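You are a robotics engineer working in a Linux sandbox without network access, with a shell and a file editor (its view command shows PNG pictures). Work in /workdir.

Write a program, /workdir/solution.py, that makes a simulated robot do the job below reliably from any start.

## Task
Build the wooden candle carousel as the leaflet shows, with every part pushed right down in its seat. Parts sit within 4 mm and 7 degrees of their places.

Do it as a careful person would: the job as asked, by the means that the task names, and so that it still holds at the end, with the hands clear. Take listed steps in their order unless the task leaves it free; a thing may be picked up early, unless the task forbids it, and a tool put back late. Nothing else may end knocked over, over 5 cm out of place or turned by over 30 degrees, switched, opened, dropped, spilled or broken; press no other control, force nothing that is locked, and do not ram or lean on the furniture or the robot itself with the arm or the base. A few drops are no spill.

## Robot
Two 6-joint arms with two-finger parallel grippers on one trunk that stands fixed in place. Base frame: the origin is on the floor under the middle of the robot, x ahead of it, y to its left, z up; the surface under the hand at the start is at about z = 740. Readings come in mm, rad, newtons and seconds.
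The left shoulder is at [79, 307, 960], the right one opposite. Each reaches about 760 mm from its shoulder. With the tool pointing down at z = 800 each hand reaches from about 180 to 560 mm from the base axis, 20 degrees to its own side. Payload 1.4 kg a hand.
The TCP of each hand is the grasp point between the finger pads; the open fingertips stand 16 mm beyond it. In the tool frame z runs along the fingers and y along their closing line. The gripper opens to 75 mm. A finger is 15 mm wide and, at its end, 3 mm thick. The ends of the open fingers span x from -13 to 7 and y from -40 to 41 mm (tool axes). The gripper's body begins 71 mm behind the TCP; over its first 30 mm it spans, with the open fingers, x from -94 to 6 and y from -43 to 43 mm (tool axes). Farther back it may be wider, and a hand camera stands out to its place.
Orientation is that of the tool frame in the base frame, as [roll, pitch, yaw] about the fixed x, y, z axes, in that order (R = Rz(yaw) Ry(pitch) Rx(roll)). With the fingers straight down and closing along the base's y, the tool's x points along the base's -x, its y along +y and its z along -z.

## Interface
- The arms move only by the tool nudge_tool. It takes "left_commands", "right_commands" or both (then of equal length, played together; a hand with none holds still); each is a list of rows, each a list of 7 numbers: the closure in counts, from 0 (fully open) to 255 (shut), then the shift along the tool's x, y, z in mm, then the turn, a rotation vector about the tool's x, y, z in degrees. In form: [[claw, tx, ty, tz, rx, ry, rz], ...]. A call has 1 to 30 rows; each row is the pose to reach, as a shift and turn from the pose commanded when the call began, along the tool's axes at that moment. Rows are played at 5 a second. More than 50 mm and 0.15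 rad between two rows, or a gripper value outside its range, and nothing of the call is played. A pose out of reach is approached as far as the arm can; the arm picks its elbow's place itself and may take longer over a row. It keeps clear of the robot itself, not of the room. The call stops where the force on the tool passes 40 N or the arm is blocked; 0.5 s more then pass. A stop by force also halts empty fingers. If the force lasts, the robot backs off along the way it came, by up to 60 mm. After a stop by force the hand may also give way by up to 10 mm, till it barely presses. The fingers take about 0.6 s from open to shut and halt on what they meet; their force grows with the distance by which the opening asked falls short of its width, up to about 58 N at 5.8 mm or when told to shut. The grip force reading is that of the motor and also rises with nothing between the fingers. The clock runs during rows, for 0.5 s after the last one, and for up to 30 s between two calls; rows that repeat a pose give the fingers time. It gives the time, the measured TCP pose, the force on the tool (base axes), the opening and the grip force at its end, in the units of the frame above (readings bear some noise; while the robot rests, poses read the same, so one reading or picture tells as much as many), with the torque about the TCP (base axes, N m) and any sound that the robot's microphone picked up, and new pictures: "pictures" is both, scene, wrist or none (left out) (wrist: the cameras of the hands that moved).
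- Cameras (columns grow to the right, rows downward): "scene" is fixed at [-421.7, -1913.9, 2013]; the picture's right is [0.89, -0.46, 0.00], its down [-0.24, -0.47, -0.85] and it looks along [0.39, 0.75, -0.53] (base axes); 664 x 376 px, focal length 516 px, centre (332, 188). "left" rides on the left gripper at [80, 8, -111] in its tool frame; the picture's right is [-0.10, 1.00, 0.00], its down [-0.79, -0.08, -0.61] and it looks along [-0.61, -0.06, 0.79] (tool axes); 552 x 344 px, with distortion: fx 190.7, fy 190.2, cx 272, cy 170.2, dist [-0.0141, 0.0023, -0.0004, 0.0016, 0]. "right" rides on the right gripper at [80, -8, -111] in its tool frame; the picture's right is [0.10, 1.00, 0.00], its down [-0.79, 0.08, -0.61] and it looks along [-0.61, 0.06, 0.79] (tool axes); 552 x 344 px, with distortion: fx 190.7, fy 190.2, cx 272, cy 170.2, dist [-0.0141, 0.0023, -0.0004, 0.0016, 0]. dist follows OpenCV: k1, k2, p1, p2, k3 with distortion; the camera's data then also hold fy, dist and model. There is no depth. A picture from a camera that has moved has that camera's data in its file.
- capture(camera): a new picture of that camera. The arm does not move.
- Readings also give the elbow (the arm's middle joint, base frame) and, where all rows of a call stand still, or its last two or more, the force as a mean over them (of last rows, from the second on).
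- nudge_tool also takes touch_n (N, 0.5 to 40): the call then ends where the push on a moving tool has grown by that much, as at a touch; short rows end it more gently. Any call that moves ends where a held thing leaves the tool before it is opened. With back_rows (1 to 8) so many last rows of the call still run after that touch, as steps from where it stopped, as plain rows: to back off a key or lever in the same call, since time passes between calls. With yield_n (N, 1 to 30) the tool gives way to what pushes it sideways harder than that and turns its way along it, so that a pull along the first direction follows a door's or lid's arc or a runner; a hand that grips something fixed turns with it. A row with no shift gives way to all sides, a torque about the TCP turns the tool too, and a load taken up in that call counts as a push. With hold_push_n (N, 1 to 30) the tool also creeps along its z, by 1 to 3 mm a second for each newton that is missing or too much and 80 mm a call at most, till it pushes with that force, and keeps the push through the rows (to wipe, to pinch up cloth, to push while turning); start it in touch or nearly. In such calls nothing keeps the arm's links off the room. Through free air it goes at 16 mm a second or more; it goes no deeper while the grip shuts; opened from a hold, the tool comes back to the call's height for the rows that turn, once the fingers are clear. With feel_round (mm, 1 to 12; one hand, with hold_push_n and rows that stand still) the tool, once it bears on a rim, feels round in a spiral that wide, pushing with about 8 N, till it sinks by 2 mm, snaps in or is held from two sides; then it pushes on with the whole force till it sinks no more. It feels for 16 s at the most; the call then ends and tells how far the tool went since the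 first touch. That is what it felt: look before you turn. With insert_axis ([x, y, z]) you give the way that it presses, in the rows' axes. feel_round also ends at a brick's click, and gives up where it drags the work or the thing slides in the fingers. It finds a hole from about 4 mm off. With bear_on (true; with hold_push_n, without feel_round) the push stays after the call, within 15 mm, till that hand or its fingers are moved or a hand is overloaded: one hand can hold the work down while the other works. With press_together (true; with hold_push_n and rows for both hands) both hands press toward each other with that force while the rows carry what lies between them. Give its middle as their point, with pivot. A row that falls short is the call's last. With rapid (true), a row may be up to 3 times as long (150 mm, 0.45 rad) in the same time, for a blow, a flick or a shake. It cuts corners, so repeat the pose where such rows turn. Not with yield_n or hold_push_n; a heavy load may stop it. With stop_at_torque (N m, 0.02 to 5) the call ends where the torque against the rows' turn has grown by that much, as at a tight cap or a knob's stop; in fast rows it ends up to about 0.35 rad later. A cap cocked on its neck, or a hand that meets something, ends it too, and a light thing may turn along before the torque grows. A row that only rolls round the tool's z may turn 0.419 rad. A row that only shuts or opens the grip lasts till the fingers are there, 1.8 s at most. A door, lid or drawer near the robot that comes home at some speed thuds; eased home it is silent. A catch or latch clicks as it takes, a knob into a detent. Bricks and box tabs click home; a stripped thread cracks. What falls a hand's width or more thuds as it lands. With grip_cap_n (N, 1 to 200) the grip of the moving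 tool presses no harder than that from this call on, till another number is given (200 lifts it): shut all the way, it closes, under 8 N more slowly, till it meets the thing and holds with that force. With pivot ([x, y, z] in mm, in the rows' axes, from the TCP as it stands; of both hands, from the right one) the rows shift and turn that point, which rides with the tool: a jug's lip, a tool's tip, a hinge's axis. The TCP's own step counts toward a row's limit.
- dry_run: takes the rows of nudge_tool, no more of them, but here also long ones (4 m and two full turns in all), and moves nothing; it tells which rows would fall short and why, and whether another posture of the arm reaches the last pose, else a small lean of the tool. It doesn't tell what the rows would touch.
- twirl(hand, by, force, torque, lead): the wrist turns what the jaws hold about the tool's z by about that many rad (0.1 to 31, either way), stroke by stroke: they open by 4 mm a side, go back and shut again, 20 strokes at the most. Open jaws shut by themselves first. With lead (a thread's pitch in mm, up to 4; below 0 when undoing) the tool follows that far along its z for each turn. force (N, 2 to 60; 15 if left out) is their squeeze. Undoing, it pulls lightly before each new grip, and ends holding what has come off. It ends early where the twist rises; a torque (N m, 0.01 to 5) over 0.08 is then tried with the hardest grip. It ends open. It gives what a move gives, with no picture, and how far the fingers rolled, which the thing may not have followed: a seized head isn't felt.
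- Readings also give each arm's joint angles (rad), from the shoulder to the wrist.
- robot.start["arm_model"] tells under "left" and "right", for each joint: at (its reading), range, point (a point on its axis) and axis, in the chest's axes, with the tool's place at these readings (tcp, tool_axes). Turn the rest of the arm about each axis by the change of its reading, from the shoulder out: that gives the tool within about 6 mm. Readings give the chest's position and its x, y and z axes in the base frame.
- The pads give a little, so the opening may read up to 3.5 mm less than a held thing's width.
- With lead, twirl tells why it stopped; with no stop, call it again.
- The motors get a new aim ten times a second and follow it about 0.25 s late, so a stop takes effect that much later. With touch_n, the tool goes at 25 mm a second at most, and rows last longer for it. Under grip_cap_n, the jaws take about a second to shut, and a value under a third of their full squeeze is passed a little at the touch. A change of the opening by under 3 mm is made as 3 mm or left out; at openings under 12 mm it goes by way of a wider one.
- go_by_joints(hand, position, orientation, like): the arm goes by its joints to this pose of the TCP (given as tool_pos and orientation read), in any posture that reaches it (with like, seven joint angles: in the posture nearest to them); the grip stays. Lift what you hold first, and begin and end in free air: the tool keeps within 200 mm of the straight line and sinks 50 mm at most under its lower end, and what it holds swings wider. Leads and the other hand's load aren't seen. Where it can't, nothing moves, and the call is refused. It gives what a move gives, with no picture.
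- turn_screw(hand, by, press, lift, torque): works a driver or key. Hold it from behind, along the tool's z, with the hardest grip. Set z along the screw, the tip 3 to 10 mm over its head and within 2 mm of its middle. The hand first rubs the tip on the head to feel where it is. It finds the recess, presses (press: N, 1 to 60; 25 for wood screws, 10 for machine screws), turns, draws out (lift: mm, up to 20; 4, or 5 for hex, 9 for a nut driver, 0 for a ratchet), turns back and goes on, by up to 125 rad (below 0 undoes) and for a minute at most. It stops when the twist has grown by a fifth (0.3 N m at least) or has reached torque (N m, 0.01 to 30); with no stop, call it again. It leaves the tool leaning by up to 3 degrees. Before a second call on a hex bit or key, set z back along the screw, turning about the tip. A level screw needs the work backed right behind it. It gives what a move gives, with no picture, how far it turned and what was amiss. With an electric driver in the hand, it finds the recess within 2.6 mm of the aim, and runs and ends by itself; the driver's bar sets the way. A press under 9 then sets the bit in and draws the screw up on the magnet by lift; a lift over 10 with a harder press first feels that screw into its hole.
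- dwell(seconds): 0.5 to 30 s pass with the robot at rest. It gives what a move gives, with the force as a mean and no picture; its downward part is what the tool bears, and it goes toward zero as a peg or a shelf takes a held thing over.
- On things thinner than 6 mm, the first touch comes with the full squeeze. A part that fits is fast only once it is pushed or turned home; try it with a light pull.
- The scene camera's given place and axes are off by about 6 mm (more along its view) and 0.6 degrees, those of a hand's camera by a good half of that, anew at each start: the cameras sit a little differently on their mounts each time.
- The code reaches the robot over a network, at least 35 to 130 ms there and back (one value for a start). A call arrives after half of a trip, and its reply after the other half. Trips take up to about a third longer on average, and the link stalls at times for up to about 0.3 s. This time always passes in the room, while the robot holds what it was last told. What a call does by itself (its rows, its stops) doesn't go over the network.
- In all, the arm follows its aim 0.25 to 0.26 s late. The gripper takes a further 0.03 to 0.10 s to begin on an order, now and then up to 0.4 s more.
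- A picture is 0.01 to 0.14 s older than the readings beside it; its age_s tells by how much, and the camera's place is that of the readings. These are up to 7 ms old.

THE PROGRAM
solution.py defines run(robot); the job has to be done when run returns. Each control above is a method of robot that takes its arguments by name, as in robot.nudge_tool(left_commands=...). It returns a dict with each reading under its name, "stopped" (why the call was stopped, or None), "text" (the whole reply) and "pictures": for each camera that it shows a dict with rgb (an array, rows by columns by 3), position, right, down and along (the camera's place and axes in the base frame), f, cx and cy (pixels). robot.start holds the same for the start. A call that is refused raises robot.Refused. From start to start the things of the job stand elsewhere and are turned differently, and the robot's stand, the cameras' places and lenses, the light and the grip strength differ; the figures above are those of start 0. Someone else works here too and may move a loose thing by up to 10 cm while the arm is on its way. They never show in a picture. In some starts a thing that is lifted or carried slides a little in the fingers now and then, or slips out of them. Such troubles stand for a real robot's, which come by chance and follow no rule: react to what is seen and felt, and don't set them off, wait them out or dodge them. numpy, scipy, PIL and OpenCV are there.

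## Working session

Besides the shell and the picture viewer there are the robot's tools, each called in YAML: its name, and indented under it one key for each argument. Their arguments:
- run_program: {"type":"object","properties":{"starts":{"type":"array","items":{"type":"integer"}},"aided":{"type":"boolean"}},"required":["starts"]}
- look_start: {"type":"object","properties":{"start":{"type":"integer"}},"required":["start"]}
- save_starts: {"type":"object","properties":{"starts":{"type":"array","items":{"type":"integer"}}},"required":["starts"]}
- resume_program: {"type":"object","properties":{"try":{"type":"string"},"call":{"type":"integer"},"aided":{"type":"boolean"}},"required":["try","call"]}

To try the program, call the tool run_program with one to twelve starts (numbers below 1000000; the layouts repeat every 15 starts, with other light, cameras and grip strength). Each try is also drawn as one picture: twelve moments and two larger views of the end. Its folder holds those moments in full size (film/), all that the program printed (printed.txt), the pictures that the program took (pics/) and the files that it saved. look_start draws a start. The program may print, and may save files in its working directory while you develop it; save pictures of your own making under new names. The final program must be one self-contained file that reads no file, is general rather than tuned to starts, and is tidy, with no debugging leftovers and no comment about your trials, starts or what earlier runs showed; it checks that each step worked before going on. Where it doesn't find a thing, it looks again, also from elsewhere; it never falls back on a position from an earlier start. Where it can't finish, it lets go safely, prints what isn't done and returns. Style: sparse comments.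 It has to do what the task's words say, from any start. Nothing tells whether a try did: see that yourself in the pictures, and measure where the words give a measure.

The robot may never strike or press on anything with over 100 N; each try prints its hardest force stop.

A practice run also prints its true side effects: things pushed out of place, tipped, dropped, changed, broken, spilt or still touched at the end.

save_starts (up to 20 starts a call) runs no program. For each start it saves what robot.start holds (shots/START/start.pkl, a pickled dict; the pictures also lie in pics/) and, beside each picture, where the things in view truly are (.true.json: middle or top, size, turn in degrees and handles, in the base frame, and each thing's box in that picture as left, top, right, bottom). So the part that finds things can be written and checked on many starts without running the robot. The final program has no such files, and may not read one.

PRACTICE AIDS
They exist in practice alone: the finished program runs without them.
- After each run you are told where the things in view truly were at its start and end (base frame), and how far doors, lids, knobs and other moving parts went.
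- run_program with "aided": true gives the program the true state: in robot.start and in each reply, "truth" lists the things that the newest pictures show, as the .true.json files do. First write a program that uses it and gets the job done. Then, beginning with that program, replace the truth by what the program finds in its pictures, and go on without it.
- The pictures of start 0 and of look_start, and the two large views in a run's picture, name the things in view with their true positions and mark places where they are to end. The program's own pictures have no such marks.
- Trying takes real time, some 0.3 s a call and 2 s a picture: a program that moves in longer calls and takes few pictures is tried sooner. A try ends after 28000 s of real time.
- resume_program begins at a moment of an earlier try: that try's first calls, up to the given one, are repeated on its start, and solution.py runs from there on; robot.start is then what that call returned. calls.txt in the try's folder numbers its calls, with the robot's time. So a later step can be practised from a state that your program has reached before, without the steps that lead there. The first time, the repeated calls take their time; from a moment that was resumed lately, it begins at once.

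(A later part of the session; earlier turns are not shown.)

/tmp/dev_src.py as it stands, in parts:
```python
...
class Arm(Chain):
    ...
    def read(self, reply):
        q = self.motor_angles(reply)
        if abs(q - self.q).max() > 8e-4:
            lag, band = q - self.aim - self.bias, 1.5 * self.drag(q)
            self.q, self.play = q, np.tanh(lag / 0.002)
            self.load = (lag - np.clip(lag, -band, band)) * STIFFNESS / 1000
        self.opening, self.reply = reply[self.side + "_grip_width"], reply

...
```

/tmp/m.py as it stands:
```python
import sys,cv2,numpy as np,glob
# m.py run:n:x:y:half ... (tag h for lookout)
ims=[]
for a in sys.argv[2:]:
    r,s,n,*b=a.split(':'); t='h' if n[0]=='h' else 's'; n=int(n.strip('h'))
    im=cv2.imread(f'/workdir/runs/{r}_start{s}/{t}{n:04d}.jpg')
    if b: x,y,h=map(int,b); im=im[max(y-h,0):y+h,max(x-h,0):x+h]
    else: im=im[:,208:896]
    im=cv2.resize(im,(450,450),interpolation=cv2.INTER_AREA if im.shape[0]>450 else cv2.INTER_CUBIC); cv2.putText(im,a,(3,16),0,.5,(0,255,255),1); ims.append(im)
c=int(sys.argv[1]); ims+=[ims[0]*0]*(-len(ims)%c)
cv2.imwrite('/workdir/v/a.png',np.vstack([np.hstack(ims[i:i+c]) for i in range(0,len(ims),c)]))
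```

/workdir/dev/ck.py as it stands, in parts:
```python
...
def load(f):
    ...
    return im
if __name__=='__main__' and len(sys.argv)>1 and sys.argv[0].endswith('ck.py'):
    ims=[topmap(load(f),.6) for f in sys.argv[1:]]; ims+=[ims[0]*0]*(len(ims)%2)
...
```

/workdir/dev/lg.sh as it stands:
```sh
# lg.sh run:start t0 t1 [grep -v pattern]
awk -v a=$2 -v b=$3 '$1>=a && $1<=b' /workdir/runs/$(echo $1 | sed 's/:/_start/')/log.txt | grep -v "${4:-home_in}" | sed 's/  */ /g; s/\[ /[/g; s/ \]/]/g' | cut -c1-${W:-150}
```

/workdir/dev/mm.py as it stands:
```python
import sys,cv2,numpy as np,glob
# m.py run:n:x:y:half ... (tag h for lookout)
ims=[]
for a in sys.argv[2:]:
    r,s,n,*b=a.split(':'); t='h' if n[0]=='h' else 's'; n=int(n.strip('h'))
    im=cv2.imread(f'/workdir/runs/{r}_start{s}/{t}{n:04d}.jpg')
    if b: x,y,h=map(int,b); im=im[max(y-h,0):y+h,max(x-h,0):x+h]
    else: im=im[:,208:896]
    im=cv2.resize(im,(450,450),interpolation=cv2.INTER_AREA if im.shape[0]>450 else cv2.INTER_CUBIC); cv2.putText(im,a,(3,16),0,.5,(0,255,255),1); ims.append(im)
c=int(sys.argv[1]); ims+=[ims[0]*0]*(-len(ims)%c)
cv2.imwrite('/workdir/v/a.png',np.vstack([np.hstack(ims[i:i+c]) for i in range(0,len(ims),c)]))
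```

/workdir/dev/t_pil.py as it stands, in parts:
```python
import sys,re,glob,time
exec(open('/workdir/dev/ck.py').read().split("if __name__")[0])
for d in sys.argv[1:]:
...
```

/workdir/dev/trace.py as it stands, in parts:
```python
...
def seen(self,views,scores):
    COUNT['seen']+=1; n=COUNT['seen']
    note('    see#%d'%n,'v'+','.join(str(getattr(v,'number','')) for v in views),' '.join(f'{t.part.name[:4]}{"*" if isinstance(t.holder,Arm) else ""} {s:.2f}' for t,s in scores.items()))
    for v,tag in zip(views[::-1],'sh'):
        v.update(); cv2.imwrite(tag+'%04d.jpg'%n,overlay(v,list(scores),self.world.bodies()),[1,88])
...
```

```bash
cd /workdir && sed -n 168,249p src/62_find.py
```

```text
def oddness(part, T, others):
    """How much speaks against the part lying here among the others, in shares of its edges."""
    seated = seat_at(part, T, others) is not None
    if any(overlap(part, T, *body) > 0.12 for body in others if body[0] is part or not seated):
        return 1.0
    return 0.0 if seated else misfit(part, T, others) * 3 / part.radius


def find(relief, part, count, known, centre, reach):
    """Up to so many parts that aren't yet known: their places, and how well they suit the pictures."""
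    found, tried = [], []
    for stage, least in ((STORED, 0.5 if part is VANE else 0.38), ("usual", 0.52), (BUILT, 0.47), ("usual", 0.47),
                         ("fallen", 0.47), ("wider", 0.36)):
        if len(found) == count:
            break
        others = known + [(part, T) for T, _ in found]
        if stage in (STORED, BUILT):
            store, seats = stage.get(part, (None, ()))
            tried += [examine(part, at @ seat, relief.views, others, SEATED, False) for shape, at in known if shape is store
                      for seat in seats if norm(apply(at @ seat, part.middle)[:2] - centre[:2]) < reach]
        elif stage == "wider":
            likely = [T for T, _ in sorted(tried, key=lambda t: -t[1]) if all(overlap(part, T, *body) < 0.3 for body in others)]
            tried += [examine(part, T, relief.views, others, leeway(part) * [4, 1.5, 1, 1, 1, 1.5]) for T in likely[:4] * 2]
        else:
            ways, wanted = stances(part, stage == "usual"), count - len(found) + 2
            for rests in [ways] if part is VANE else [[way] for way in ways]:
                guesses = relief.guesses(part, rests, centre, reach, wanted * (5 if part is VANE else 2))
                tried += [examine(part, T, relief.views, others, leeway(part)) for T in guesses]
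        rated = [(T, score - 0.12 * ramp(norm((T[:3, 3] - centre)[:2]), 300, 500)) for T, score in tried]
        for T, score in sorted(rated, key=lambda t: -t[1]):
            if len(found) < count and score > least and score - oddness(part, T, others) > least:
                found.append((T, score))
                others.append((part, T))
                relief.erase(part, T)
    return found


def find_kit(views, known, wanted):
    """Looks all over the table for the parts that are wanted besides the known ones."""
    relief, found = Relief(views, *WORKPLACE), []
    for body in known:
        relief.erase(*body)
    for part, count in wanted.items():
        bodies = known + [(p, T) for p, T, _ in found]
        beside = BASE if part in (RACK, BOARD) else BOARD if part in (VANE, CROSSBAR) else RACK
        centre = next((T[:3, 3] for p, T in bodies if p is beside), np.array([480, 0, TABLE]))
        for reach in (460, 2000):
            more = find(relief, part, count, bodies, centre, reach) if count else []
            found += [(part, T, score) for T, score in more]
            bodies, count = bodies + [(part, T) for T, _ in more], count - len(more)
    return found


def find_clutter(views, known):
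    """Points on all else that stands on the table. The wider a thing, the taller it is taken to be."""
    low, size = np.array([200.0, -900.0]), (360, 900)
    total = np.full((*size, 3), [0, 0.01, 0.01], np.float32)
    for view in views:
        (uv, sight), = warps(view, low, size, [4])
        open_to_view = cv2.erode(view.clear_of_hand * (1 - view.covered(known)), np.ones((5, 5)))
        seen = cv2.remap(np.dstack([view.colours[..., WHITE:], 255 * open_to_view]), uv, None, cv2.INTER_LINEAR) / 255
        total += seen * (seen[..., 2] * cv2.erode(sight, np.ones((7, 7))))[..., None]
    white, bare = np.moveaxis(total[..., :2] / total[..., 2:], -1, 0)
    taken = (bare < 0.3).astype(np.uint8)
    for part, T in known:
        for corners in part.hulls:
            rim = cv2.convexHull(((apply(T, corners)[:, :2] - low) / CELL)[:, ::-1].round().astype(np.int32))
            cv2.polylines(cv2.fillConvexPoly(taken, rim, 0), [rim], True, 0, 8)
    taken = cv2.morphologyEx(cv2.morphologyEx(taken, cv2.MORPH_OPEN, np.ones((2, 2))), cv2.MORPH_CLOSE, np.ones((5, 5)))
    patches, count = ndimage.label(taken)
    sheets = np.zeros(size, np.uint8)
    for k in np.nonzero(ndimage.sum_labels(white, patches, np.arange(count) + 1) * CELL ** 2 > 8000)[0]:
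        cv2.fillConvexPoly(sheets, cv2.convexHull(np.argwhere(patches == k + 1)[:, ::-1].astype(np.int32)), 1)
    height = np.maximum(np.minimum(2.5 * ndimage.distance_transform_edt(taken, CELL) + 12 * taken, 150),
                        np.minimum(3.2 * ndimage.distance_transform_edt(sheets, (CELL, 4 * CELL)), 270))
    points = []
    for z in range(6, 270, 8):
        shell = (height > z) & (cv2.erode(height, np.ones((3, 3))) <= z + 8)
        points.append(thinned(table_of(np.argwhere(shell) * CELL + low, TABLE + z), 7 + z / 14))
    return np.concatenate(points)
```

```bash
cd /workdir && export OMP_NUM_THREADS=1 OPENBLAS_NUM_THREADS=1 && python3 dev/mm.py 3 039:33:128 039:33:129 039:33:139 039:33:140 039:33:141 039:33:143 && echo ok
```

```text
ok
```

View /workdir/v/a.png

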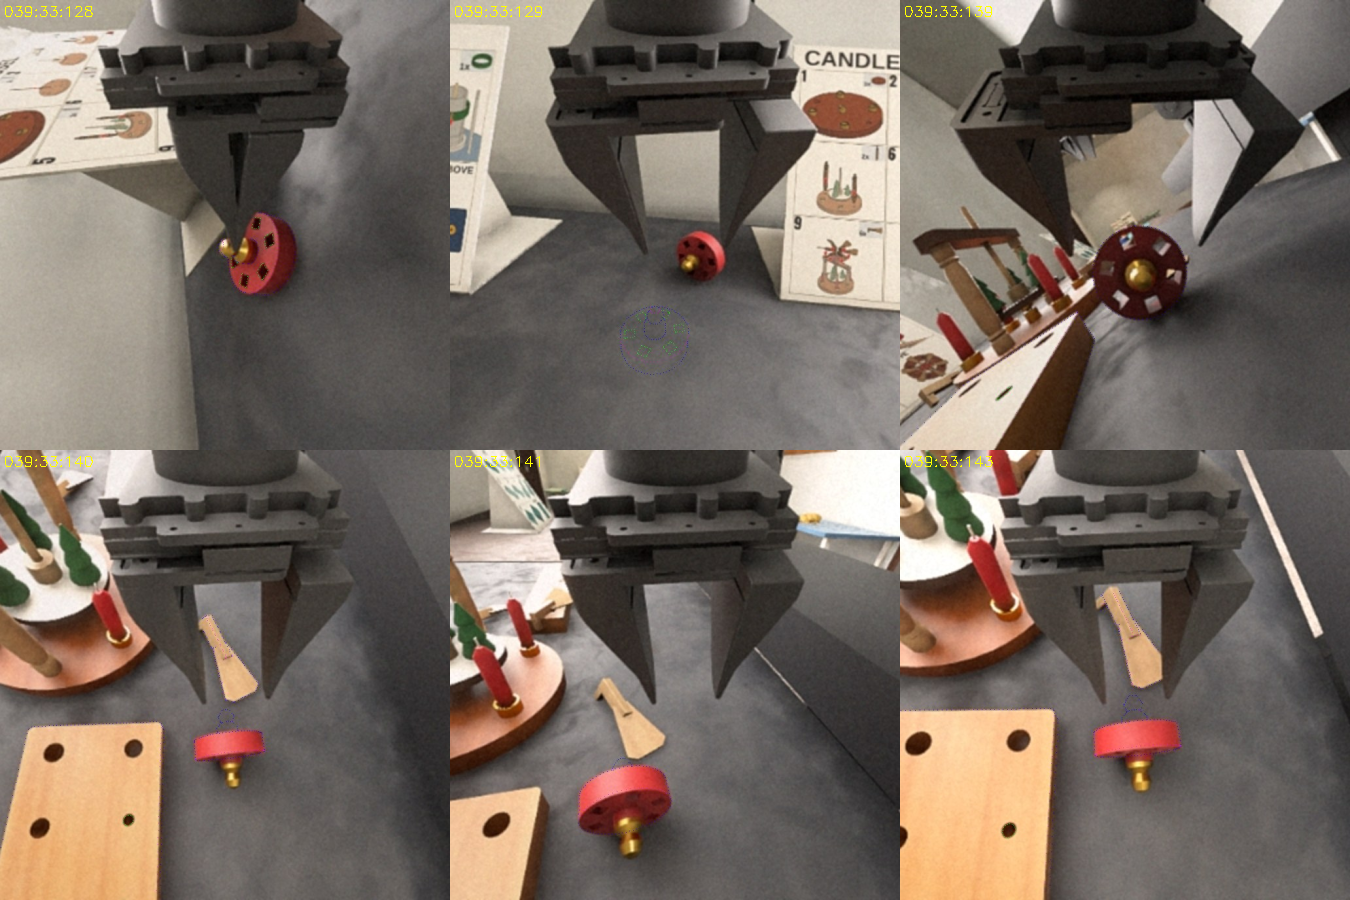

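```bash
cd /workdir && W=150 sh dev/lg.sh 039:35 1660 2160 'home_in\|see#\|homed\|  seen\|## ck\|at grasp\|lookout\|sunk\|resync\|direct\|spun\|fetch' | tail -90
```

```text
1674.0 width 15.6 of 13.8
1681.3 grasp hub left c3.4 w14 at [-3. -6. 41.] tilt 53->55 from [327. -131. 913.] to [327. -131. 913.]
1687.6 look for tree [308. -162.6 815.1]
1701.4 found 2 0.43 [307. -263.2 750.2]
1720.3 turned turntable -21.77 0.31
1720.3 TROUBLE Trouble('a thing had to be looked for')
1722.4 grasp hub right c3.0 w14 at [5. 0. 42.] tilt 34->34 from [326. -131. 913.] to [326. -131. 913.]
1749.4 width 15.0 of 13.8
1755.3 grasp vane right c6.0 w9 at [17. 0. 18.] tilt 6->4 from [416. -520. 766.] to [310. -118. 929.]
1762.1 look for vane [428.6 -561.3 768.4]
1762.1 found 0 0.57 [385.4 -568.2 753.]
1765.5 found 1 0.61 [384.7 -568.7 751.9]
1765.5 TROUBLE Trouble('a thing had to be looked for')
1768.8 grasp vane right c31.8 w8 at [-3. 0. -16.] tilt 26->58 from [394. -526. 756.] to [349. -511. 780.]
1792.1 width 8.6 of 7.5
1793.8 in hand [-1.1 0.1 0.3 -0.4 -0. 0.4] 8.6
1793.8 set down vane [348.8 -511.3 780.4] -3.6
1809.0 look for vane [345. -546.7 751.4]
1809.0 found 0 0.51 [376.4 -533.1 753.]
1813.1 found 1 0.56 [379.1 -535.3 750.7]
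1813.1 TROUBLE Trouble('a thing had to be looked for')
1816.6 grasp vane right c20.5 w8 at [0. 7. -9.] tilt 52->60 from [364. -495. 751.] to [293. -466. 806.]
1846.3 width 6.8 of 7.5
1848.0 in hand [0.4 -1.1 0.1 1. -0.4 0.5] 6.8
1848.0 set down vane [293. -466.5 806.] -2.6
1867.3 look for vane [326.7 -451.8 747.3]
1867.3 found 0 0.71 [330.8 -475.4 750.9]
1867.3 TROUBLE Trouble('a thing had to be looked for')
1870.6 grasp vane right c32.2 w9 at [3. 0. -13.] tilt 27->68 from [311. -514. 753.] to [342. -455. 780.]
1896.1 width 8.8 of 9.5
1897.7 in hand [0.2 -1.6 -0.9 -3.6 -1.3 0.3] 8.8
1897.7 set down vane [341.8 -455. 780.4] -3.2
1915.4 look for vane [322.5 -422.6 751.4]
1915.4 found 0 0.59 [298.9 -441.1 751.6]
1915.4 TROUBLE Trouble('a thing had to be looked for')
1919.0 grasp vane right c34.2 w8 at [1. 0. -17.] tilt 47->63 from [333. -469. 752.] to [292. -569. 784.]
1941.6 width 6.8 of 7.5
1943.3 in hand [1.7 -0.4 -0. -0.4 -0.8 0.3] 6.8
1943.3 set down vane [292.3 -569.3 783.9] -3.3
1958.5 turned over 0.39 0.58
1958.5 TROUBLE Trouble('a thing had to be looked for')
1960.6 grasp vane right c33.8 w8 at [4. 0. -16.] tilt 51->71 from [278. -573. 753.] to [318. -533. 784.]
1971.6 look for vane [253.4 -538.9 751.6]
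1971.6 found 0 0.48 [253.7 -539.1 751.4]
1992.5 width 8.6 of 7.5
1994.1 in hand [-0.2 0.1 -0. -0.5 0.7 0.1] 8.6
1994.1 set down vane [318.2 -533. 783.9] -3.2
2011.5 look for vane [289.2 -500. 752.9]
2011.5 found 0 0.76 [246.3 -475.3 750.9]
2011.5 TROUBLE Trouble('a thing had to be looked for')
2014.8 grasp vane right c3.3 w12 at [21. 1. 17.] tilt 33->20 from [218. -445. 755.] to [310. -118. 929.]
2020.9 look for vane [246.6 -477.3 750.3]
2020.9 found 0 0.63 [276.5 -515.5 759.9]
2020.9 TROUBLE Trouble('a thing had to be looked for')
2024.8 grasp vane right c1.8 w9 at [20. 0. 14.] tilt 34->20 from [314. -537. 755.] to [310. -118. 929.]
2029.3 look for vane [269.5 -509.5 756.8]
2029.3 found 0 0.52 [275.2 -520.4 750.1]
2034.6 TROUBLE Trouble('a thing had to be looked for')
2036.6 grasp vane right c4.5 w9 at [22. 0. 18.] tilt 43->4 from [314. -537. 751.] to [310. -118. 929.]
2041.4 TROUBLE Trouble("the grasp doesn't suit")
2043.5 grasp vane right c4.5 w13 at [9. 5. 17.] tilt 31->61 from [313. -536. 752.] to [364. -550. 754.]
2052.2 TROUBLE Trouble("the grasp doesn't suit")
2054.3 grasp vane right c2.2 w9 at [19. 0. 14.] tilt 28->13 from [316. -535. 753.] to [310. -118. 929.]
2072.8 width 0.0 of 9.5
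2083.7 look for vane [273.2 -523.7 750.8]
2083.7 found 0 0.61 [273.8 -527.1 753.2]
2083.7 TROUBLE Trouble('the fingers missed')
2087.5 grasp vane right c31.2 w9 at [-1. 0. -14.] tilt 17->59 from [315. -543. 756.] to [334. -515. 780.]
2111.2 width 8.6 of 9.5
2112.8 in hand [-1.4 1.1 -2.4 4.9 3.4 0.3] 8.6
2112.8 set down vane [333.8 -515. 780.4] -3.5
2128.9 look for vane [296.7 -513.5 760.1]
2128.9 found 0 0.47 [303. -546. 750.9]
2136.1 TROUBLE Trouble('a thing had to be looked for')
2138.1 grasp vane right c3.6 w16 at [18. -6. 12.] tilt 13->15 from [338. -518. 751.] to [339. -571. 754.]
2147.7 turned over 0.57 0.66
2147.7 TROUBLE Trouble('a thing had to be looked for')
```

```bash
cd /workdir && W=150 sh dev/lg.sh 039:32 1600 2060 'home_in\|see#\|homed\|  seen\|## ck\|at grasp\|lookout\|sunk\|resync\|direct\|spun\|fetch' | tail -70
```

```text
1635.2 found 1 0.57 [422.3 -266.2 768.8]
1635.2 TROUBLE Trouble('a thing had to be looked for')
1638.9 grasp vane right c6.0 w16 at [25. -8. 14.] tilt 28->45 from [453. -236. 765.] to [386. -191. 754.]
1650.3 look for vane [431.2 -273.6 771.8]
1650.3 found 0 0.57 [496.3 -274.4 748.3]
1657.6 found 1 0.41 [427.6 -338.4 759.5]
1670.6 found 2 0.36 [425.6 -344.7 769.7]
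1693.8 TROUBLE Trouble('a thing had to be looked for')
1695.5 grasp vane right c13.6 w3 at [62. -8. 2.] tilt 30->65 from [433. -268. 745.] to [369. -475. 768.]
1714.1 TROUBLE Trouble("the grasp doesn't suit")
1716.1 grasp vane right c32.1 w8 at [0. -7. -20.] tilt 44->46 from [429. -268. 749.] to [378. -457. 778.]
1722.1 TROUBLE Trouble("the grasp doesn't suit")
1724.1 grasp vane right c14.2 w16 at [18. -10. 0.] tilt 33->58 from [424. -263. 761.] to [247. -308. 765.]
1732.4 look for vane [417. -305.7 762.5]
1732.4 found 0 0.72 [324.9 -289.3 751.]
1732.4 TROUBLE Trouble('a thing had to be looked for')
1736.0 grasp vane right c31.3 w9 at [-1. 0. -14.] tilt 15->59 from [368. -287. 753.] to [379. -451. 780.]
1754.6 width 8.8 of 9.5
1756.3 in hand [-0.2 0.1 -0.9 0.2 -0.1 -0.2] 8.8
1756.3 set down vane [379.2 -450.8 780.4] -3.7
1771.8 look for vane [348. -472. 761.1]
1771.8 found 0 0.63 [366.7 -490.8 750.4]
1771.8 TROUBLE Trouble('a thing had to be looked for')
1774.7 grasp vane right c32.1 w8 at [2. 0. -17.] tilt 21->65 from [398. -461. 753.] to [344. -506. 780.]
1800.3 width 8.7 of 7.5
1801.8 in hand [-1.7 0.2 -2.4 2. 1.3 0.2] 8.7
1801.8 set down vane [344.3 -505.7 780.4] -3.4
1816.3 look for vane [310.1 -484.5 751.1]
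1816.3 found 0 0.74 [302.9 -500.1 750.5]
1816.3 TROUBLE Trouble('a thing had to be looked for')
1819.2 grasp vane right c31.2 w8 at [2. 0. -17.] tilt 21->65 from [345. -510. 753.] to [362. -462. 780.]
1834.0 width 8.8 of 7.5
1835.8 in hand [1.7 0.1 2.5 0.6 0. 0.1] 8.8
1835.8 set down vane [362. -461.6 780.4] -3.5
1850.4 look for vane [318.6 -465.3 751.]
1850.4 found 0 0.69 [323.2 -482.1 750.7]
1850.4 TROUBLE Trouble('a thing had to be looked for')
1853.3 grasp vane right c31.3 w9 at [-2. 0. -14.] tilt 20->58 from [361. -462. 754.] to [374. -452. 780.]
1872.8 width 8.8 of 9.5
1875.2 in hand [1.6 -0.2 -1.1 -0.8 -0.3 0.3] 8.8
1875.2 set down vane [374.2 -451.9 780.4] -3.6
1890.2 look for vane [346.6 -476.8 751.4]
1890.2 found 0 0.56 [375. -491.1 751.1]
1900.7 found 1 0.68 [375.5 -491.4 750.7]
1900.7 TROUBLE Trouble('a thing had to be looked for')
1903.7 grasp vane right c20.3 w8 at [0. 7. -9.] tilt 52->60 from [389. -451. 752.] to [382. -361. 806.]
1930.3 width 5.5 of 7.5
1931.8 in hand [1. -5.6 -2.8 -29.8 -2.5 3.3] 5.5
1931.8 set down vane [368.7 -367.7 774.7] 27.1
1947.7 look for vane [324.4 -346.5 761.5]
1947.7 found 0 0.76 [321.1 -338.9 750.9]
1947.7 TROUBLE Trouble('a thing had to be looked for')
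1950.9 grasp vane right c31.6 w9 at [1. 0. -14.] tilt 16->63 from [364. -346. 753.] to [348. -471. 780.]
1969.1 width 8.8 of 9.5
1970.7 in hand [1.6 -0. 1.3 -0.2 0.3 0.3] 8.8
1970.7 set down vane [348. -470.6 780.4] -3.6
1986.0 look for vane [307.7 -470.7 749.4]
1986.0 found 0 0.65 [308.5 -494.4 751.3]
1986.0 TROUBLE Trouble('a thing had to be looked for')
1989.0 grasp vane right c31.9 w8 at [-1. 0. -17.] tilt 16->59 from [348. -477. 754.] to [381. -447. 780.]
2010.5 width 6.9 of 7.5
2012.2 in hand [-0.5 0.2 -0.8 0.4 -0.5 0.1] 6.9
2012.2 set down vane [380.7 -446.5 780.4] -3.5
2025.5 look for vane [341.3 -452.2 749.]
2025.5 found 0 0.64 [340.4 -467.6 751.7]
2025.5 TROUBLE Trouble('a thing had to be looked for')
2028.4 grasp vane right c5.8 w16 at [16. -10. 12.] tilt 29->29 from [635. -393. 753.] to [379. -390. 754.]
2046.3 width 14.8 of 15.7
2047.9 in hand [-0.2 -0.6 0.2 0.3 -0.4 0.] 14.8
2047.9 set down vane [378.7 -390.5 754.5] -3.9
```

```bash
cd /workdir && export OMP_NUM_THREADS=1 OPENBLAS_NUM_THREADS=1 && cat src/55_plan.py && cat src/50_grasps.py | sed -n 1,125p
```

```text
# ---------------------------------------------------------------- plans

@functools.cache
def mass_centre(part):
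    P = RANDOM.uniform(part.corners.min(0), part.corners.max(0), (30000, 3))
    return P[part.distance(P) < 0].mean(0)


def toppled(part, T):
    """Where the part comes to lie on the table when it is let go at T."""
    levers, up, speed = mass_centre(part) - part.corners, T[2, :3], 0
    for step in np.linspace(0.006, 0, 1200):
        lever = levers[np.argmax(levers @ up)]
        speed = 0.8 * speed + step * unit(lever - up * (lever @ up))
        up = unit(up - speed)
    up, foot = T[:3, :3] @ up, pose(apply(T, part.corners[np.argmax(levers @ T[2, :3])]))
    T = foot @ turn(unit(np.cross(up, UP)), np.arccos(min(up[2], 1))) @ inv(foot) @ T
    return shifted(T, UP * (TABLE - apply(T, part.corners)[:, 2].min()))


def let_fall(part, up, heights, cost=0):
    """Letting the part go with this side up: as it is let go, as it comes to lie, and a cost."""
    let_go = resting(part, up)
    lying = toppled(part, let_go)
    cost += (let_go - lying)[2] @ [*mass_centre(part), 1] / 2.5
    if part is VANE:
        cost += 9 * np.arccos(min(lying[2, :3] @ ON_BLADE, 1))
    return [(shifted(let_go, UP * height), lying, cost + height / 2.5) for height in heights]


@functools.cache
def rests(part):
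    """Ways to set a part on the table."""
    if part is VANE:
        ups = [(pitch, np.sin(a), np.cos(a)) for a in np.arange(0, 360, 15) * DEG for pitch in (-0.2, -0.7)]
        return [(resting(part, ON_BLADE),) * 2 + (0,)] + [way for up in ups for way in let_fall(part, up, (0.5, 4, 8), 0.5)]
    ups = [(UP, 0)] * (part not in (PILLAR, SPINDLE)) + [(LYING.get(part), 1)] * (part in LYING)
    rolls = (-0.8, 0.8) * (part is CROSSBAR)
    return ([(resting(part, up), resting(part, up), cost) for up, cost in ups]
            + [way for a in rolls for way in let_fall(part, (0, np.sin(a), np.cos(a)), (2, 9, 16), 6)])


def put_downs(thing, held, count):
    """So many of these ways and of letting the thing go as it is, the more often the more of the grasps they suit."""
    part = thing.part
    let_go, lying, cost = (np.array(c) for c in zip(*rests(part), *let_fall(part, thing.place[2, :3], (2, 10), 7)))
    rolls = turn(UP, np.arange(0, 360, 360 if part.turns else 15) * DEG)
    let_go, lying, cost = (let_go[:, None] @ rolls).reshape(-1, 4, 4), np.repeat(lying, len(rolls), 0), np.repeat(cost, len(rolls))
    T = (let_go[:, None] @ held).reshape(-1, 4, 4)
    handy = ramp(-T[:, 2, 2], -0.3, 0.6) * (Room.fingertips(T, 25) > -1) * (apply(T, BODY_TIPS)[..., 2].min(-1) > TABLE + 3)
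    odds = np.exp(-cost / 7) * np.sqrt(handy.reshape(len(cost), -1).mean(1)) + 1e-9
    odds[0] *= 8 if part is VANE else 1
    way = RANDOM.choice(len(odds), count, p=odds / odds.sum())
    return let_go[way], lying[way], cost[way]


class Plan:
    """One arm takes a thing with one grasp to one of some goals."""

    def __init__(self, arm=None, grasps=None, k=None, goal=None, index=None, cost=np.inf):
        self.arm, self.goal, self.index, self.cost = arm, goal, index, cost
        if arm:
            self.k, self.grasp, self.width = k, grasps.poses[k], grasps.width[k]


def carry_plan(rooms, thing, goals, goal_cost, step=None):
    """The best way to bring the thing to one of the goals in one go."""
    grasps, best = Grasps(thing.part), Plan()
    for room in rooms:
        if not (norm(goals[:, :2, 3] - room.arm.points[0, :2]) < 760).any():
            continue
        k, cost = grasps.at(room, thing.place, bool(step), RISE)
        cost = cost + (seating_cost(thing.part, grasps.poses[k]) if step else 0)
        some = cheapest(cost, max(40000 // len(goals), 60), 1.5)
        total = grasps.pairs(room, k[some], cost[some], goals, goal_cost, step)
        if total.size and total.min() < best.cost:
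            i, j = np.unravel_index(total.argmin(), total.shape)
            best = Plan(room.arm, grasps, k[some[i]], goals[j], j, total.min())
    return best


def seating_cost(part, G):
    """The hand's camera should see the end that goes in, and the grip should be near it."""
    tip = apply(inv(G), TIPS.get(part, np.zeros(3)))
    sight = np.arctan2(80 - tip[:, 0], 111 + tip[:, 2]) / DEG
    tilt = np.arctan2(-G[:, 2, 0], -G[:, 2, 2]) / DEG
    return 3 * ramp(-sight, -6, 2) + 0.012 * norm(tip) + ramp(abs(tilt - 42), 12, 45) * 2


def seating_grasps(room, part, goals, goal_cost):
    """Some of the best grasps with which the arm could take the part from the table and seat it, and their costs."""
    grasps, found = Grasps(part), []
    for _, lying, _ in rests(part)[:1 if part in (VANE, CROSSBAR) else 2]:
        T = lying @ grasps.poses
        handy = grasps.exact & (room.fingertips(T, 25) > 0.5) & (apply(T, BODY_TIPS)[..., 2].min(-1) > TABLE + 6)
        k = cheapest(np.where(handy, grasps.cost + seating_cost(part, grasps.poses), np.inf), 500, 2)
        grasps.squeeze(k)
        k = k[np.isfinite(grasps.cost[k]) & grasps.exact[k]][:max(25000 // len(goals), 40)]
        cost = grasps.pairs(room, k, grasps.cost[k] + seating_cost(part, grasps.poses[k]), goals, goal_cost, STEP_OF[part]).min(1)
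        best = cheapest(cost, 32)
        found.append((k[best], cost[best]))
    return (np.concatenate(c) for c in zip(*found))


def floor_plan(room):
    """Points over which nothing should be put."""
    return thinned(room.points[room.points[:, 2] < TABLE + 130] * [1, 1, 0], 5) + UP * (TABLE + 8)


def free_spots(room, thing, held, count):
    """Random places on the table where the thing would lie clear of all others: as let go, as lying, cost."""
    part, (let_go, lying, cost) = thing.part, put_downs(thing, held, count)
    spot = pose(np.c_[RANDOM.uniform(250, 620, count), np.sort(RANDOM.uniform(*room.span, count)), np.zeros(count)])
    spot = spot @ turn(UP, RANDOM.uniform(0, 2 * np.pi, count))
    let_go, lying = spot @ let_go, spot @ lying
    cost = cost + penalty(least_gap(part, lying, floor_plan(room)), 12, FAR)
    cost += penalty(room.clutter.query(apply(lying, part.middle))[0] - part.radius, 25, 60)
    k = np.isfinite(cost)
    return let_go[k], lying[k], cost[k]


def fetch_plan(rooms, seating_rooms, thing, goals, goal_cost):
    """The best way to set the thing down where a grasp that can seat it will be at hand."""
    part, grasps = thing.part, Grasps(thing.part)
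    k, cost = (np.concatenate(c) for c in zip(*(grasps.at(room, thing.place, False, RISE) for room in rooms)))
    if not len(k):
        return Plan()
    let_go, lying, cost = free_spots(rooms[0], thing, grasps.held[k[cheapest(cost, 200, 2)]], 3500)
    onward = np.full(len(cost), 25.0)
    for room, seating_room in zip(rooms, seating_rooms):
        k, seating = seating_grasps(seating_room, part, goals, goal_cost)
        if len(k):
            T = lying[:, None] @ grasps.poses[k]
            total = seating + stretch(room.arm, T, 0.1)
            tried = np.argsort(total, 1)[:, :3]
            good = cheapest(np.take_along_axis(total, tried, 1)[:, -1], 400)
            for j in tried.T:
                good = np.sort(good)
                more = crowding(room, T[good, j[good]], opening_for(grasps.width[k[j[good]]]), RISE, -4)
                onward[good] = np.minimum(onward[good], total[good, j[good]] + more)
            onward = np.minimum(onward, 12 + abs(norm(lying[:, :2, 3] - room.arm.points[0, :2]) - 340) / 25)
    cost = cost + onward + norm(lying[:, :3, 3] - thing.middle) / 400
    for best in (np.union1d(cheapest(cost, 250), cheapest(cost, 200, 10)), cheapest(cost, 1200, 30)):
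        plan = carry_plan(rooms, thing, let_go[best], cost[best])
        if plan.arm:
            plan.lying = lying[best[plan.index]]
            break
    return plan

# ---------------------------------------------------------------- grasps

BACK = pose([0, 0, -35])
RISE = 32
ALL_ROUND = np.arange(0, 360, 7.5)


def pinches(centres, closings, depths, cost=0.0, tilts=ALL_ROUND):
    """Tool poses with the pads at these depths on the centres, and their costs."""
    y = unit(closings)
    z = unit(np.cross(y, np.where(abs(y[:, 2:]) > 0.9, EX, UP)))
    frames = pose(R=np.stack([np.cross(y, z), y, z], -1))[:, None] @ turn(EY, (90 - np.array(tilts)) * DEG)
    G = np.array([pose(c) @ frames @ pose([(d - 8) / -6, 0, -d]) for d in depths for c in centres]).reshape(-1, 4, 4)
    return G, np.repeat(cost + 0.012 * np.maximum(np.array(depths) - 4, 0) ** 2, len(G) // len(depths))


def about(axis, first, rolls, leans=(0,)):
    """Both senses of the directions that first takes when it leans toward axis and rolls about it."""
    near = np.concatenate([rotation(np.outer(rolls, axis) * DEG) @ (first * np.cos(a * DEG) + axis * np.sin(a * DEG))
                           for a in leans])
    return np.r_[near, -near]


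def rod(heights, depths, cost=0.0, leans=(0,), tilts=ALL_ROUND):
    return pinches(np.outer(heights, UP), about(UP, EY, range(0, 180, 15), leans), depths, cost, tilts)


def bar(xs, z, closings, depths, cost=0.0):
    return pinches([(x, 0, z) for x in xs], closings, depths, cost)


def grasp_families(part):
    """The grasps that are fit for seating the part, and those that will only carry it."""
    square, askew = np.array([EY, -EY]), (-14, 14)
    if part is CROSSBAR:
        return ([bar((-58, -46, -34, -22, 22, 34, 46, 58), 8, square, (8, 10, 12))],
                [bar((-58, -30, 30, 58), 7, about(EX, EY, range(-20, 21, 10), (-12, 0, 12)), (7, 9, 11, 13), 1),
                 pinches([(x, y, 7) for x in (-30, 30) for y in (-7, 7)], np.array([UP, -UP]), (10, 13), 1)])
    if part is VANE:
        return ([bar((13, 17, 22), 7.5, square, (7, 10))],
                [bar((10, 20), 6.35, about(EX, EY, (0, 90), (-15, 0, 15)), (4, 9, 12, 14), 1),
                 bar((10, 20), 6.35, about(EX, EY, (15, 75, 105, 165), (-15, 0, 15)), (4, 9, 12, 14), 1.5),
                 bar((10, 20), 6.35, about(EX, EY, (30, 45, 60, 120, 135, 150)), (4, 9, 12), 2),
                 pinches(np.outer((-7, -10), UP), np.array([EX, -EX, EY, -EY]), (7, 10, 12), 1),
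                 bar((60, 76), 7.35, about(EX, BLADE[:3, 2], [0]), (4, 10), 2)])
    if part is HUB:
        return ([rod((22, 24), (10, 12)), rod((24, 26), (8, 10), 0.5, tilts=(40, 48, 52, 55))],
                [rod((33.4, 36), (4, 8), 1, (-25, 0, 25)), rod([7.5], (9, 12), 1)])
    if part is TURNTABLE:
        return [rod((19, 21, 23), (8, 10, 12), tilts=(55.5, 57, 58.5, 60))], [rod((19, 22), (8, 11))]
    if part is TREE:
        return [rod([29.5], (5, 9))], [rod([28.5], (6, 11), 1.5, askew)]
    if part is BASE:
        return [rod([29], (9, 11))], []
    heights = {SPINDLE: (110, 130, 150), PILLAR: (62, 78, 94), CANDLE: (38, 46, 54)}[part]
    return [rod(heights, (1, 7, 13))], [rod([part.middle[2]], (7, 13), 1.5, askew)]


def squared(part, local, opening=None):
    """The part's place in the hand once the pads have turned it to lie flat between them."""
    R, centre = local[:3, :3], apply(inv(local), UP * 10)
    if part is VANE and (centre[0] > 35 or abs(R[1, 0]) > 0.7) or part is HUB:
        return local
    before, spine = (R[:, 0], centre * EX + UP * (6.35 if part is VANE else 7)) if part in (VANE, CROSSBAR) else (R[:, 2], centre * UP)
    after, roll = unit(before * [1, 0, 1]), np.arctan2(*abs(R[1, :0:-1])) / DEG
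    if part is VANE:
        opening = opening or (9 if roll < 37 else 15 if roll < 68 else 12)
    if part is CROSSBAR or part is VANE and opening < 13.5:
        before = R[:, 2] if (opening > 10.4 if part is VANE else roll > 45) else R[:, 1]
        after = EY * np.sign(before[1])
    pivot, angle = apply(local, spine), np.arccos(np.clip(before @ after, -1, 1))
    return pose(pivot * [1, 0, 1]) @ turn(unit(np.cross(before, after)), angle) @ pose(-pivot) @ local


def opening_for(width):
    return np.minimum(width + 18, OPEN)


def cheapest(cost, count, scatter=1.0):
    k = np.nonzero(np.isfinite(cost))[0]
    return k[np.argsort(cost[k] + scatter * RANDOM.normal(size=len(k)))[:count]]


def penalty(x, least, ample):
    return np.where(x < least, np.inf, 2 * (np.maximum(ample - x, 0) / (ample - least)) ** 2)


def stretch(arm, T, least):
    """What it would cost the arm to reach T, were there nothing but the table."""
    cost = np.full(T.shape[:-2], np.inf)
    k = (norm(T[..., :2, 3] - arm.points[0, :2]) < 790) & (T[..., 2, 2] < 0.3)
    k[k] = (T[k][:, 2, :3] @ BODY_TIPS.T).min(-1) + T[k][:, 2, 3] > TABLE + 5
    k[k] = arm.ik(T[k])[1] > least - 0.3
    q, slack = arm.solve(T[k])
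    cost[k] = penalty(slack, least, 0.3) + 0.5 * (q[:, 4] - np.pi / 2) ** 2 + 0.15 * q[:, 5] ** 2
    return cost


def tightness(room, T, opening, grace):
    q, slack = room.arm.solve(T)
    cost = penalty(room.fingers(T, opening, False), 1 - grace, 6) + penalty(np.minimum(room.body(T), room.links(q)), 5 - grace, 20)
    return np.where(slack < 0.032 - 0.004 * grace, np.inf, cost)


def crowding(room, T, opening, lift, grace=0.0):
    """What it costs to be at T between the things in the room, to back off from there and to rise by lift."""
    cost = np.where(room.fingertips(T, opening) < 1 - max(grace, 0), np.inf, 0)
    for poses in (T, T @ BACK, shifted(T, UP * lift)):
        k = np.isfinite(cost)
        cost[k] = np.maximum(cost[k], tightness(room, poses[k], opening[k], grace))
    return cost


def arrival(room, step, goals, grasps, width, grace=0.0):
    """What it costs to bring a part to the goals: to seat it if a step is given, else to set it down."""
    T = goals @ grasps
    cost = crowding(room, T, opening_for(width), step.lift if step else 30, grace)
    k = np.isfinite(cost)
    if step and step.part in PEGS and k.any():
        lean = np.c_[np.zeros((k.sum(), 3)), np.cross(UP, unit(T[k, :3, 1] * [1, 1, 0])) * PEGS[step.part][0]]
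        leaning = [moved(shifted(goals[k], UP * step.depth), s * lean) @ inv(goals[k]) @ T[k] for s in (1, -1)]
        cost[k] = np.maximum(cost[k], np.minimum(*(tightness(room, L, width[k], grace) for L in leaning)))
    return cost
```

```bash
cd /workdir && export OMP_NUM_THREADS=1 OPENBLAS_NUM_THREADS=1 && cat > /tmp/vh.py <<'EOF'
import sys,pickle,glob,numpy as np
exec(open('/workdir/dev/ck.py').read().split("if __name__")[0])
r,s=sys.argv[1].split(':'); t0,t1=map(float,sys.argv[2:4]); seen=[]
for f in sorted(glob.glob(f'/workdir/runs/{r}_start{s}/v*.pkl')):
    d=pickle.load(open(f,'rb')); t=d[0]['time']
    if t>t1: break
    new=[]
    for x in d[3]:
        if x['name']=='vane' and x['centre'][2]<880:
            k=(x['centre'],x['yaw'],x['tilt'])
            if not any(np.abs(np.subtract(k[0],o[0])).max()<2 and abs(k[2]-o[2])<3 for o in seen): seen.append(k); new.append(k)
    if new and t>t0: print(f[-8:-4],t,*[f'{np.int_(c)} yaw {y:.0f} tilt {tl}' for c,y,tl in new],sep=' | ')
EOF
python3 /tmp/vh.py 039:35 1200 2200 | cat; python3 /tmp/vh.py 039:32 1560 2100 | cat
```

```text
0243 | 1287.1 | [ 356 -355  779] yaw 57 tilt 32
0260 | 1374.3 | [ 475 -441  768] yaw -6 tilt 0 | [ 468 -487  789] yaw -5 tilt 3 | [ 367 -574  751] yaw -104 tilt 165
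0274 | 1444.5 | [ 474 -440  800] yaw -6 tilt 1
0290 | 1528.6 | [ 630 -317  779] yaw 69 tilt 33
0307 | 1609.5 | [ 559 -586  781] yaw -20 tilt 33
0334 | 1793.8 | [ 366 -574  781] yaw -104 tilt 163
0335 | 1799.9 | [ 296 -548  868] yaw -79 tilt 121
0336 | 1809.0 | [ 362 -540  751] yaw -67 tilt 133
0340 | 1848.0 | [ 362 -541  783] yaw -68 tilt 132
0341 | 1859.0 | [ 314 -479  853] yaw -12 tilt 44
0342 | 1867.3 | [ 315 -481  751] yaw 62 tilt 165
0345 | 1897.7 | [ 314 -480  782] yaw 62 tilt 165
0346 | 1907.1 | [ 297 -428  838] yaw 129 tilt 122
0347 | 1915.4 | [ 284 -448  751] yaw 144 tilt 133
0350 | 1943.3 | [ 285 -447  783] yaw 144 tilt 133
0351 | 1950.2 | [ 248 -539  844] yaw 123 tilt 120
0352 | 1958.5 | [ 236 -542  751] yaw 125 tilt 133
0355 | 1994.1 | [ 236 -541  780] yaw 125 tilt 133
0356 | 2002.5 | [ 272 -457  861] yaw 137 tilt 119
0357 | 2011.5 | [ 259 -524  751] yaw 154 tilt 133
0366 | 2081.0 | [ 257 -530  751] yaw 157 tilt 165
0370 | 2112.8 | [ 259 -532  784] yaw 157 tilt 164
0371 | 2119.7 | [ 266 -483  867] yaw -163 tilt 116
0372 | 2128.9 | [ 286 -550  751] yaw -159 tilt 133
0322 | 1626.2 | [ 330 -285  751] yaw -175 tilt 165
0333 | 1756.3 | [ 330 -285  783] yaw -175 tilt 164
0334 | 1762.2 | [ 324 -449  871] yaw -129 tilt 119
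0335 | 1771.8 | [ 373 -487  751] yaw -136 tilt 165
0338 | 1801.8 | [ 372 -488  785] yaw -136 tilt 166
0339 | 1807.8 | [ 322 -432  865] yaw 151 tilt 117
0340 | 1816.3 | [ 309 -496  751] yaw 168 tilt 165
0343 | 1835.8 | [ 310 -497  787] yaw 168 tilt 164
0344 | 1842.1 | [ 315 -460  870] yaw -163 tilt 120
0345 | 1850.4 | [ 330 -478  751] yaw -152 tilt 165
0348 | 1875.2 | [ 332 -478  783] yaw -151 tilt 165
0349 | 1880.0 | [ 327 -459  873] yaw -116 tilt 119
0350 | 1890.2 | [ 382 -487  751] yaw -105 tilt 133
0354 | 1931.8 | [ 369 -483  783] yaw -103 tilt 163
0356 | 1947.7 | [ 326 -335  751] yaw 172 tilt 165
0359 | 1970.7 | [ 327 -335  784] yaw 172 tilt 165
0360 | 1977.5 | [ 289 -439  865] yaw -164 tilt 120
0361 | 1986.0 | [ 315 -491  751] yaw -155 tilt 165
0364 | 2012.2 | [ 315 -492  785] yaw -155 tilt 165
0365 | 2017.1 | [ 342 -401  868] yaw -175 tilt 119
0366 | 2025.5 | [ 346 -465  751] yaw -164 tilt 133
0369 | 2047.9 | [ 635 -429  779] yaw -98 tilt 33
0370 | 2053.2 | [ 342 -374  863] yaw -165 tilt 65
0371 | 2061.7 | [ 341 -394  747] yaw -174 tilt 32
0374 | 2080.2 | [ 341 -393  779] yaw -174 tilt 33
```

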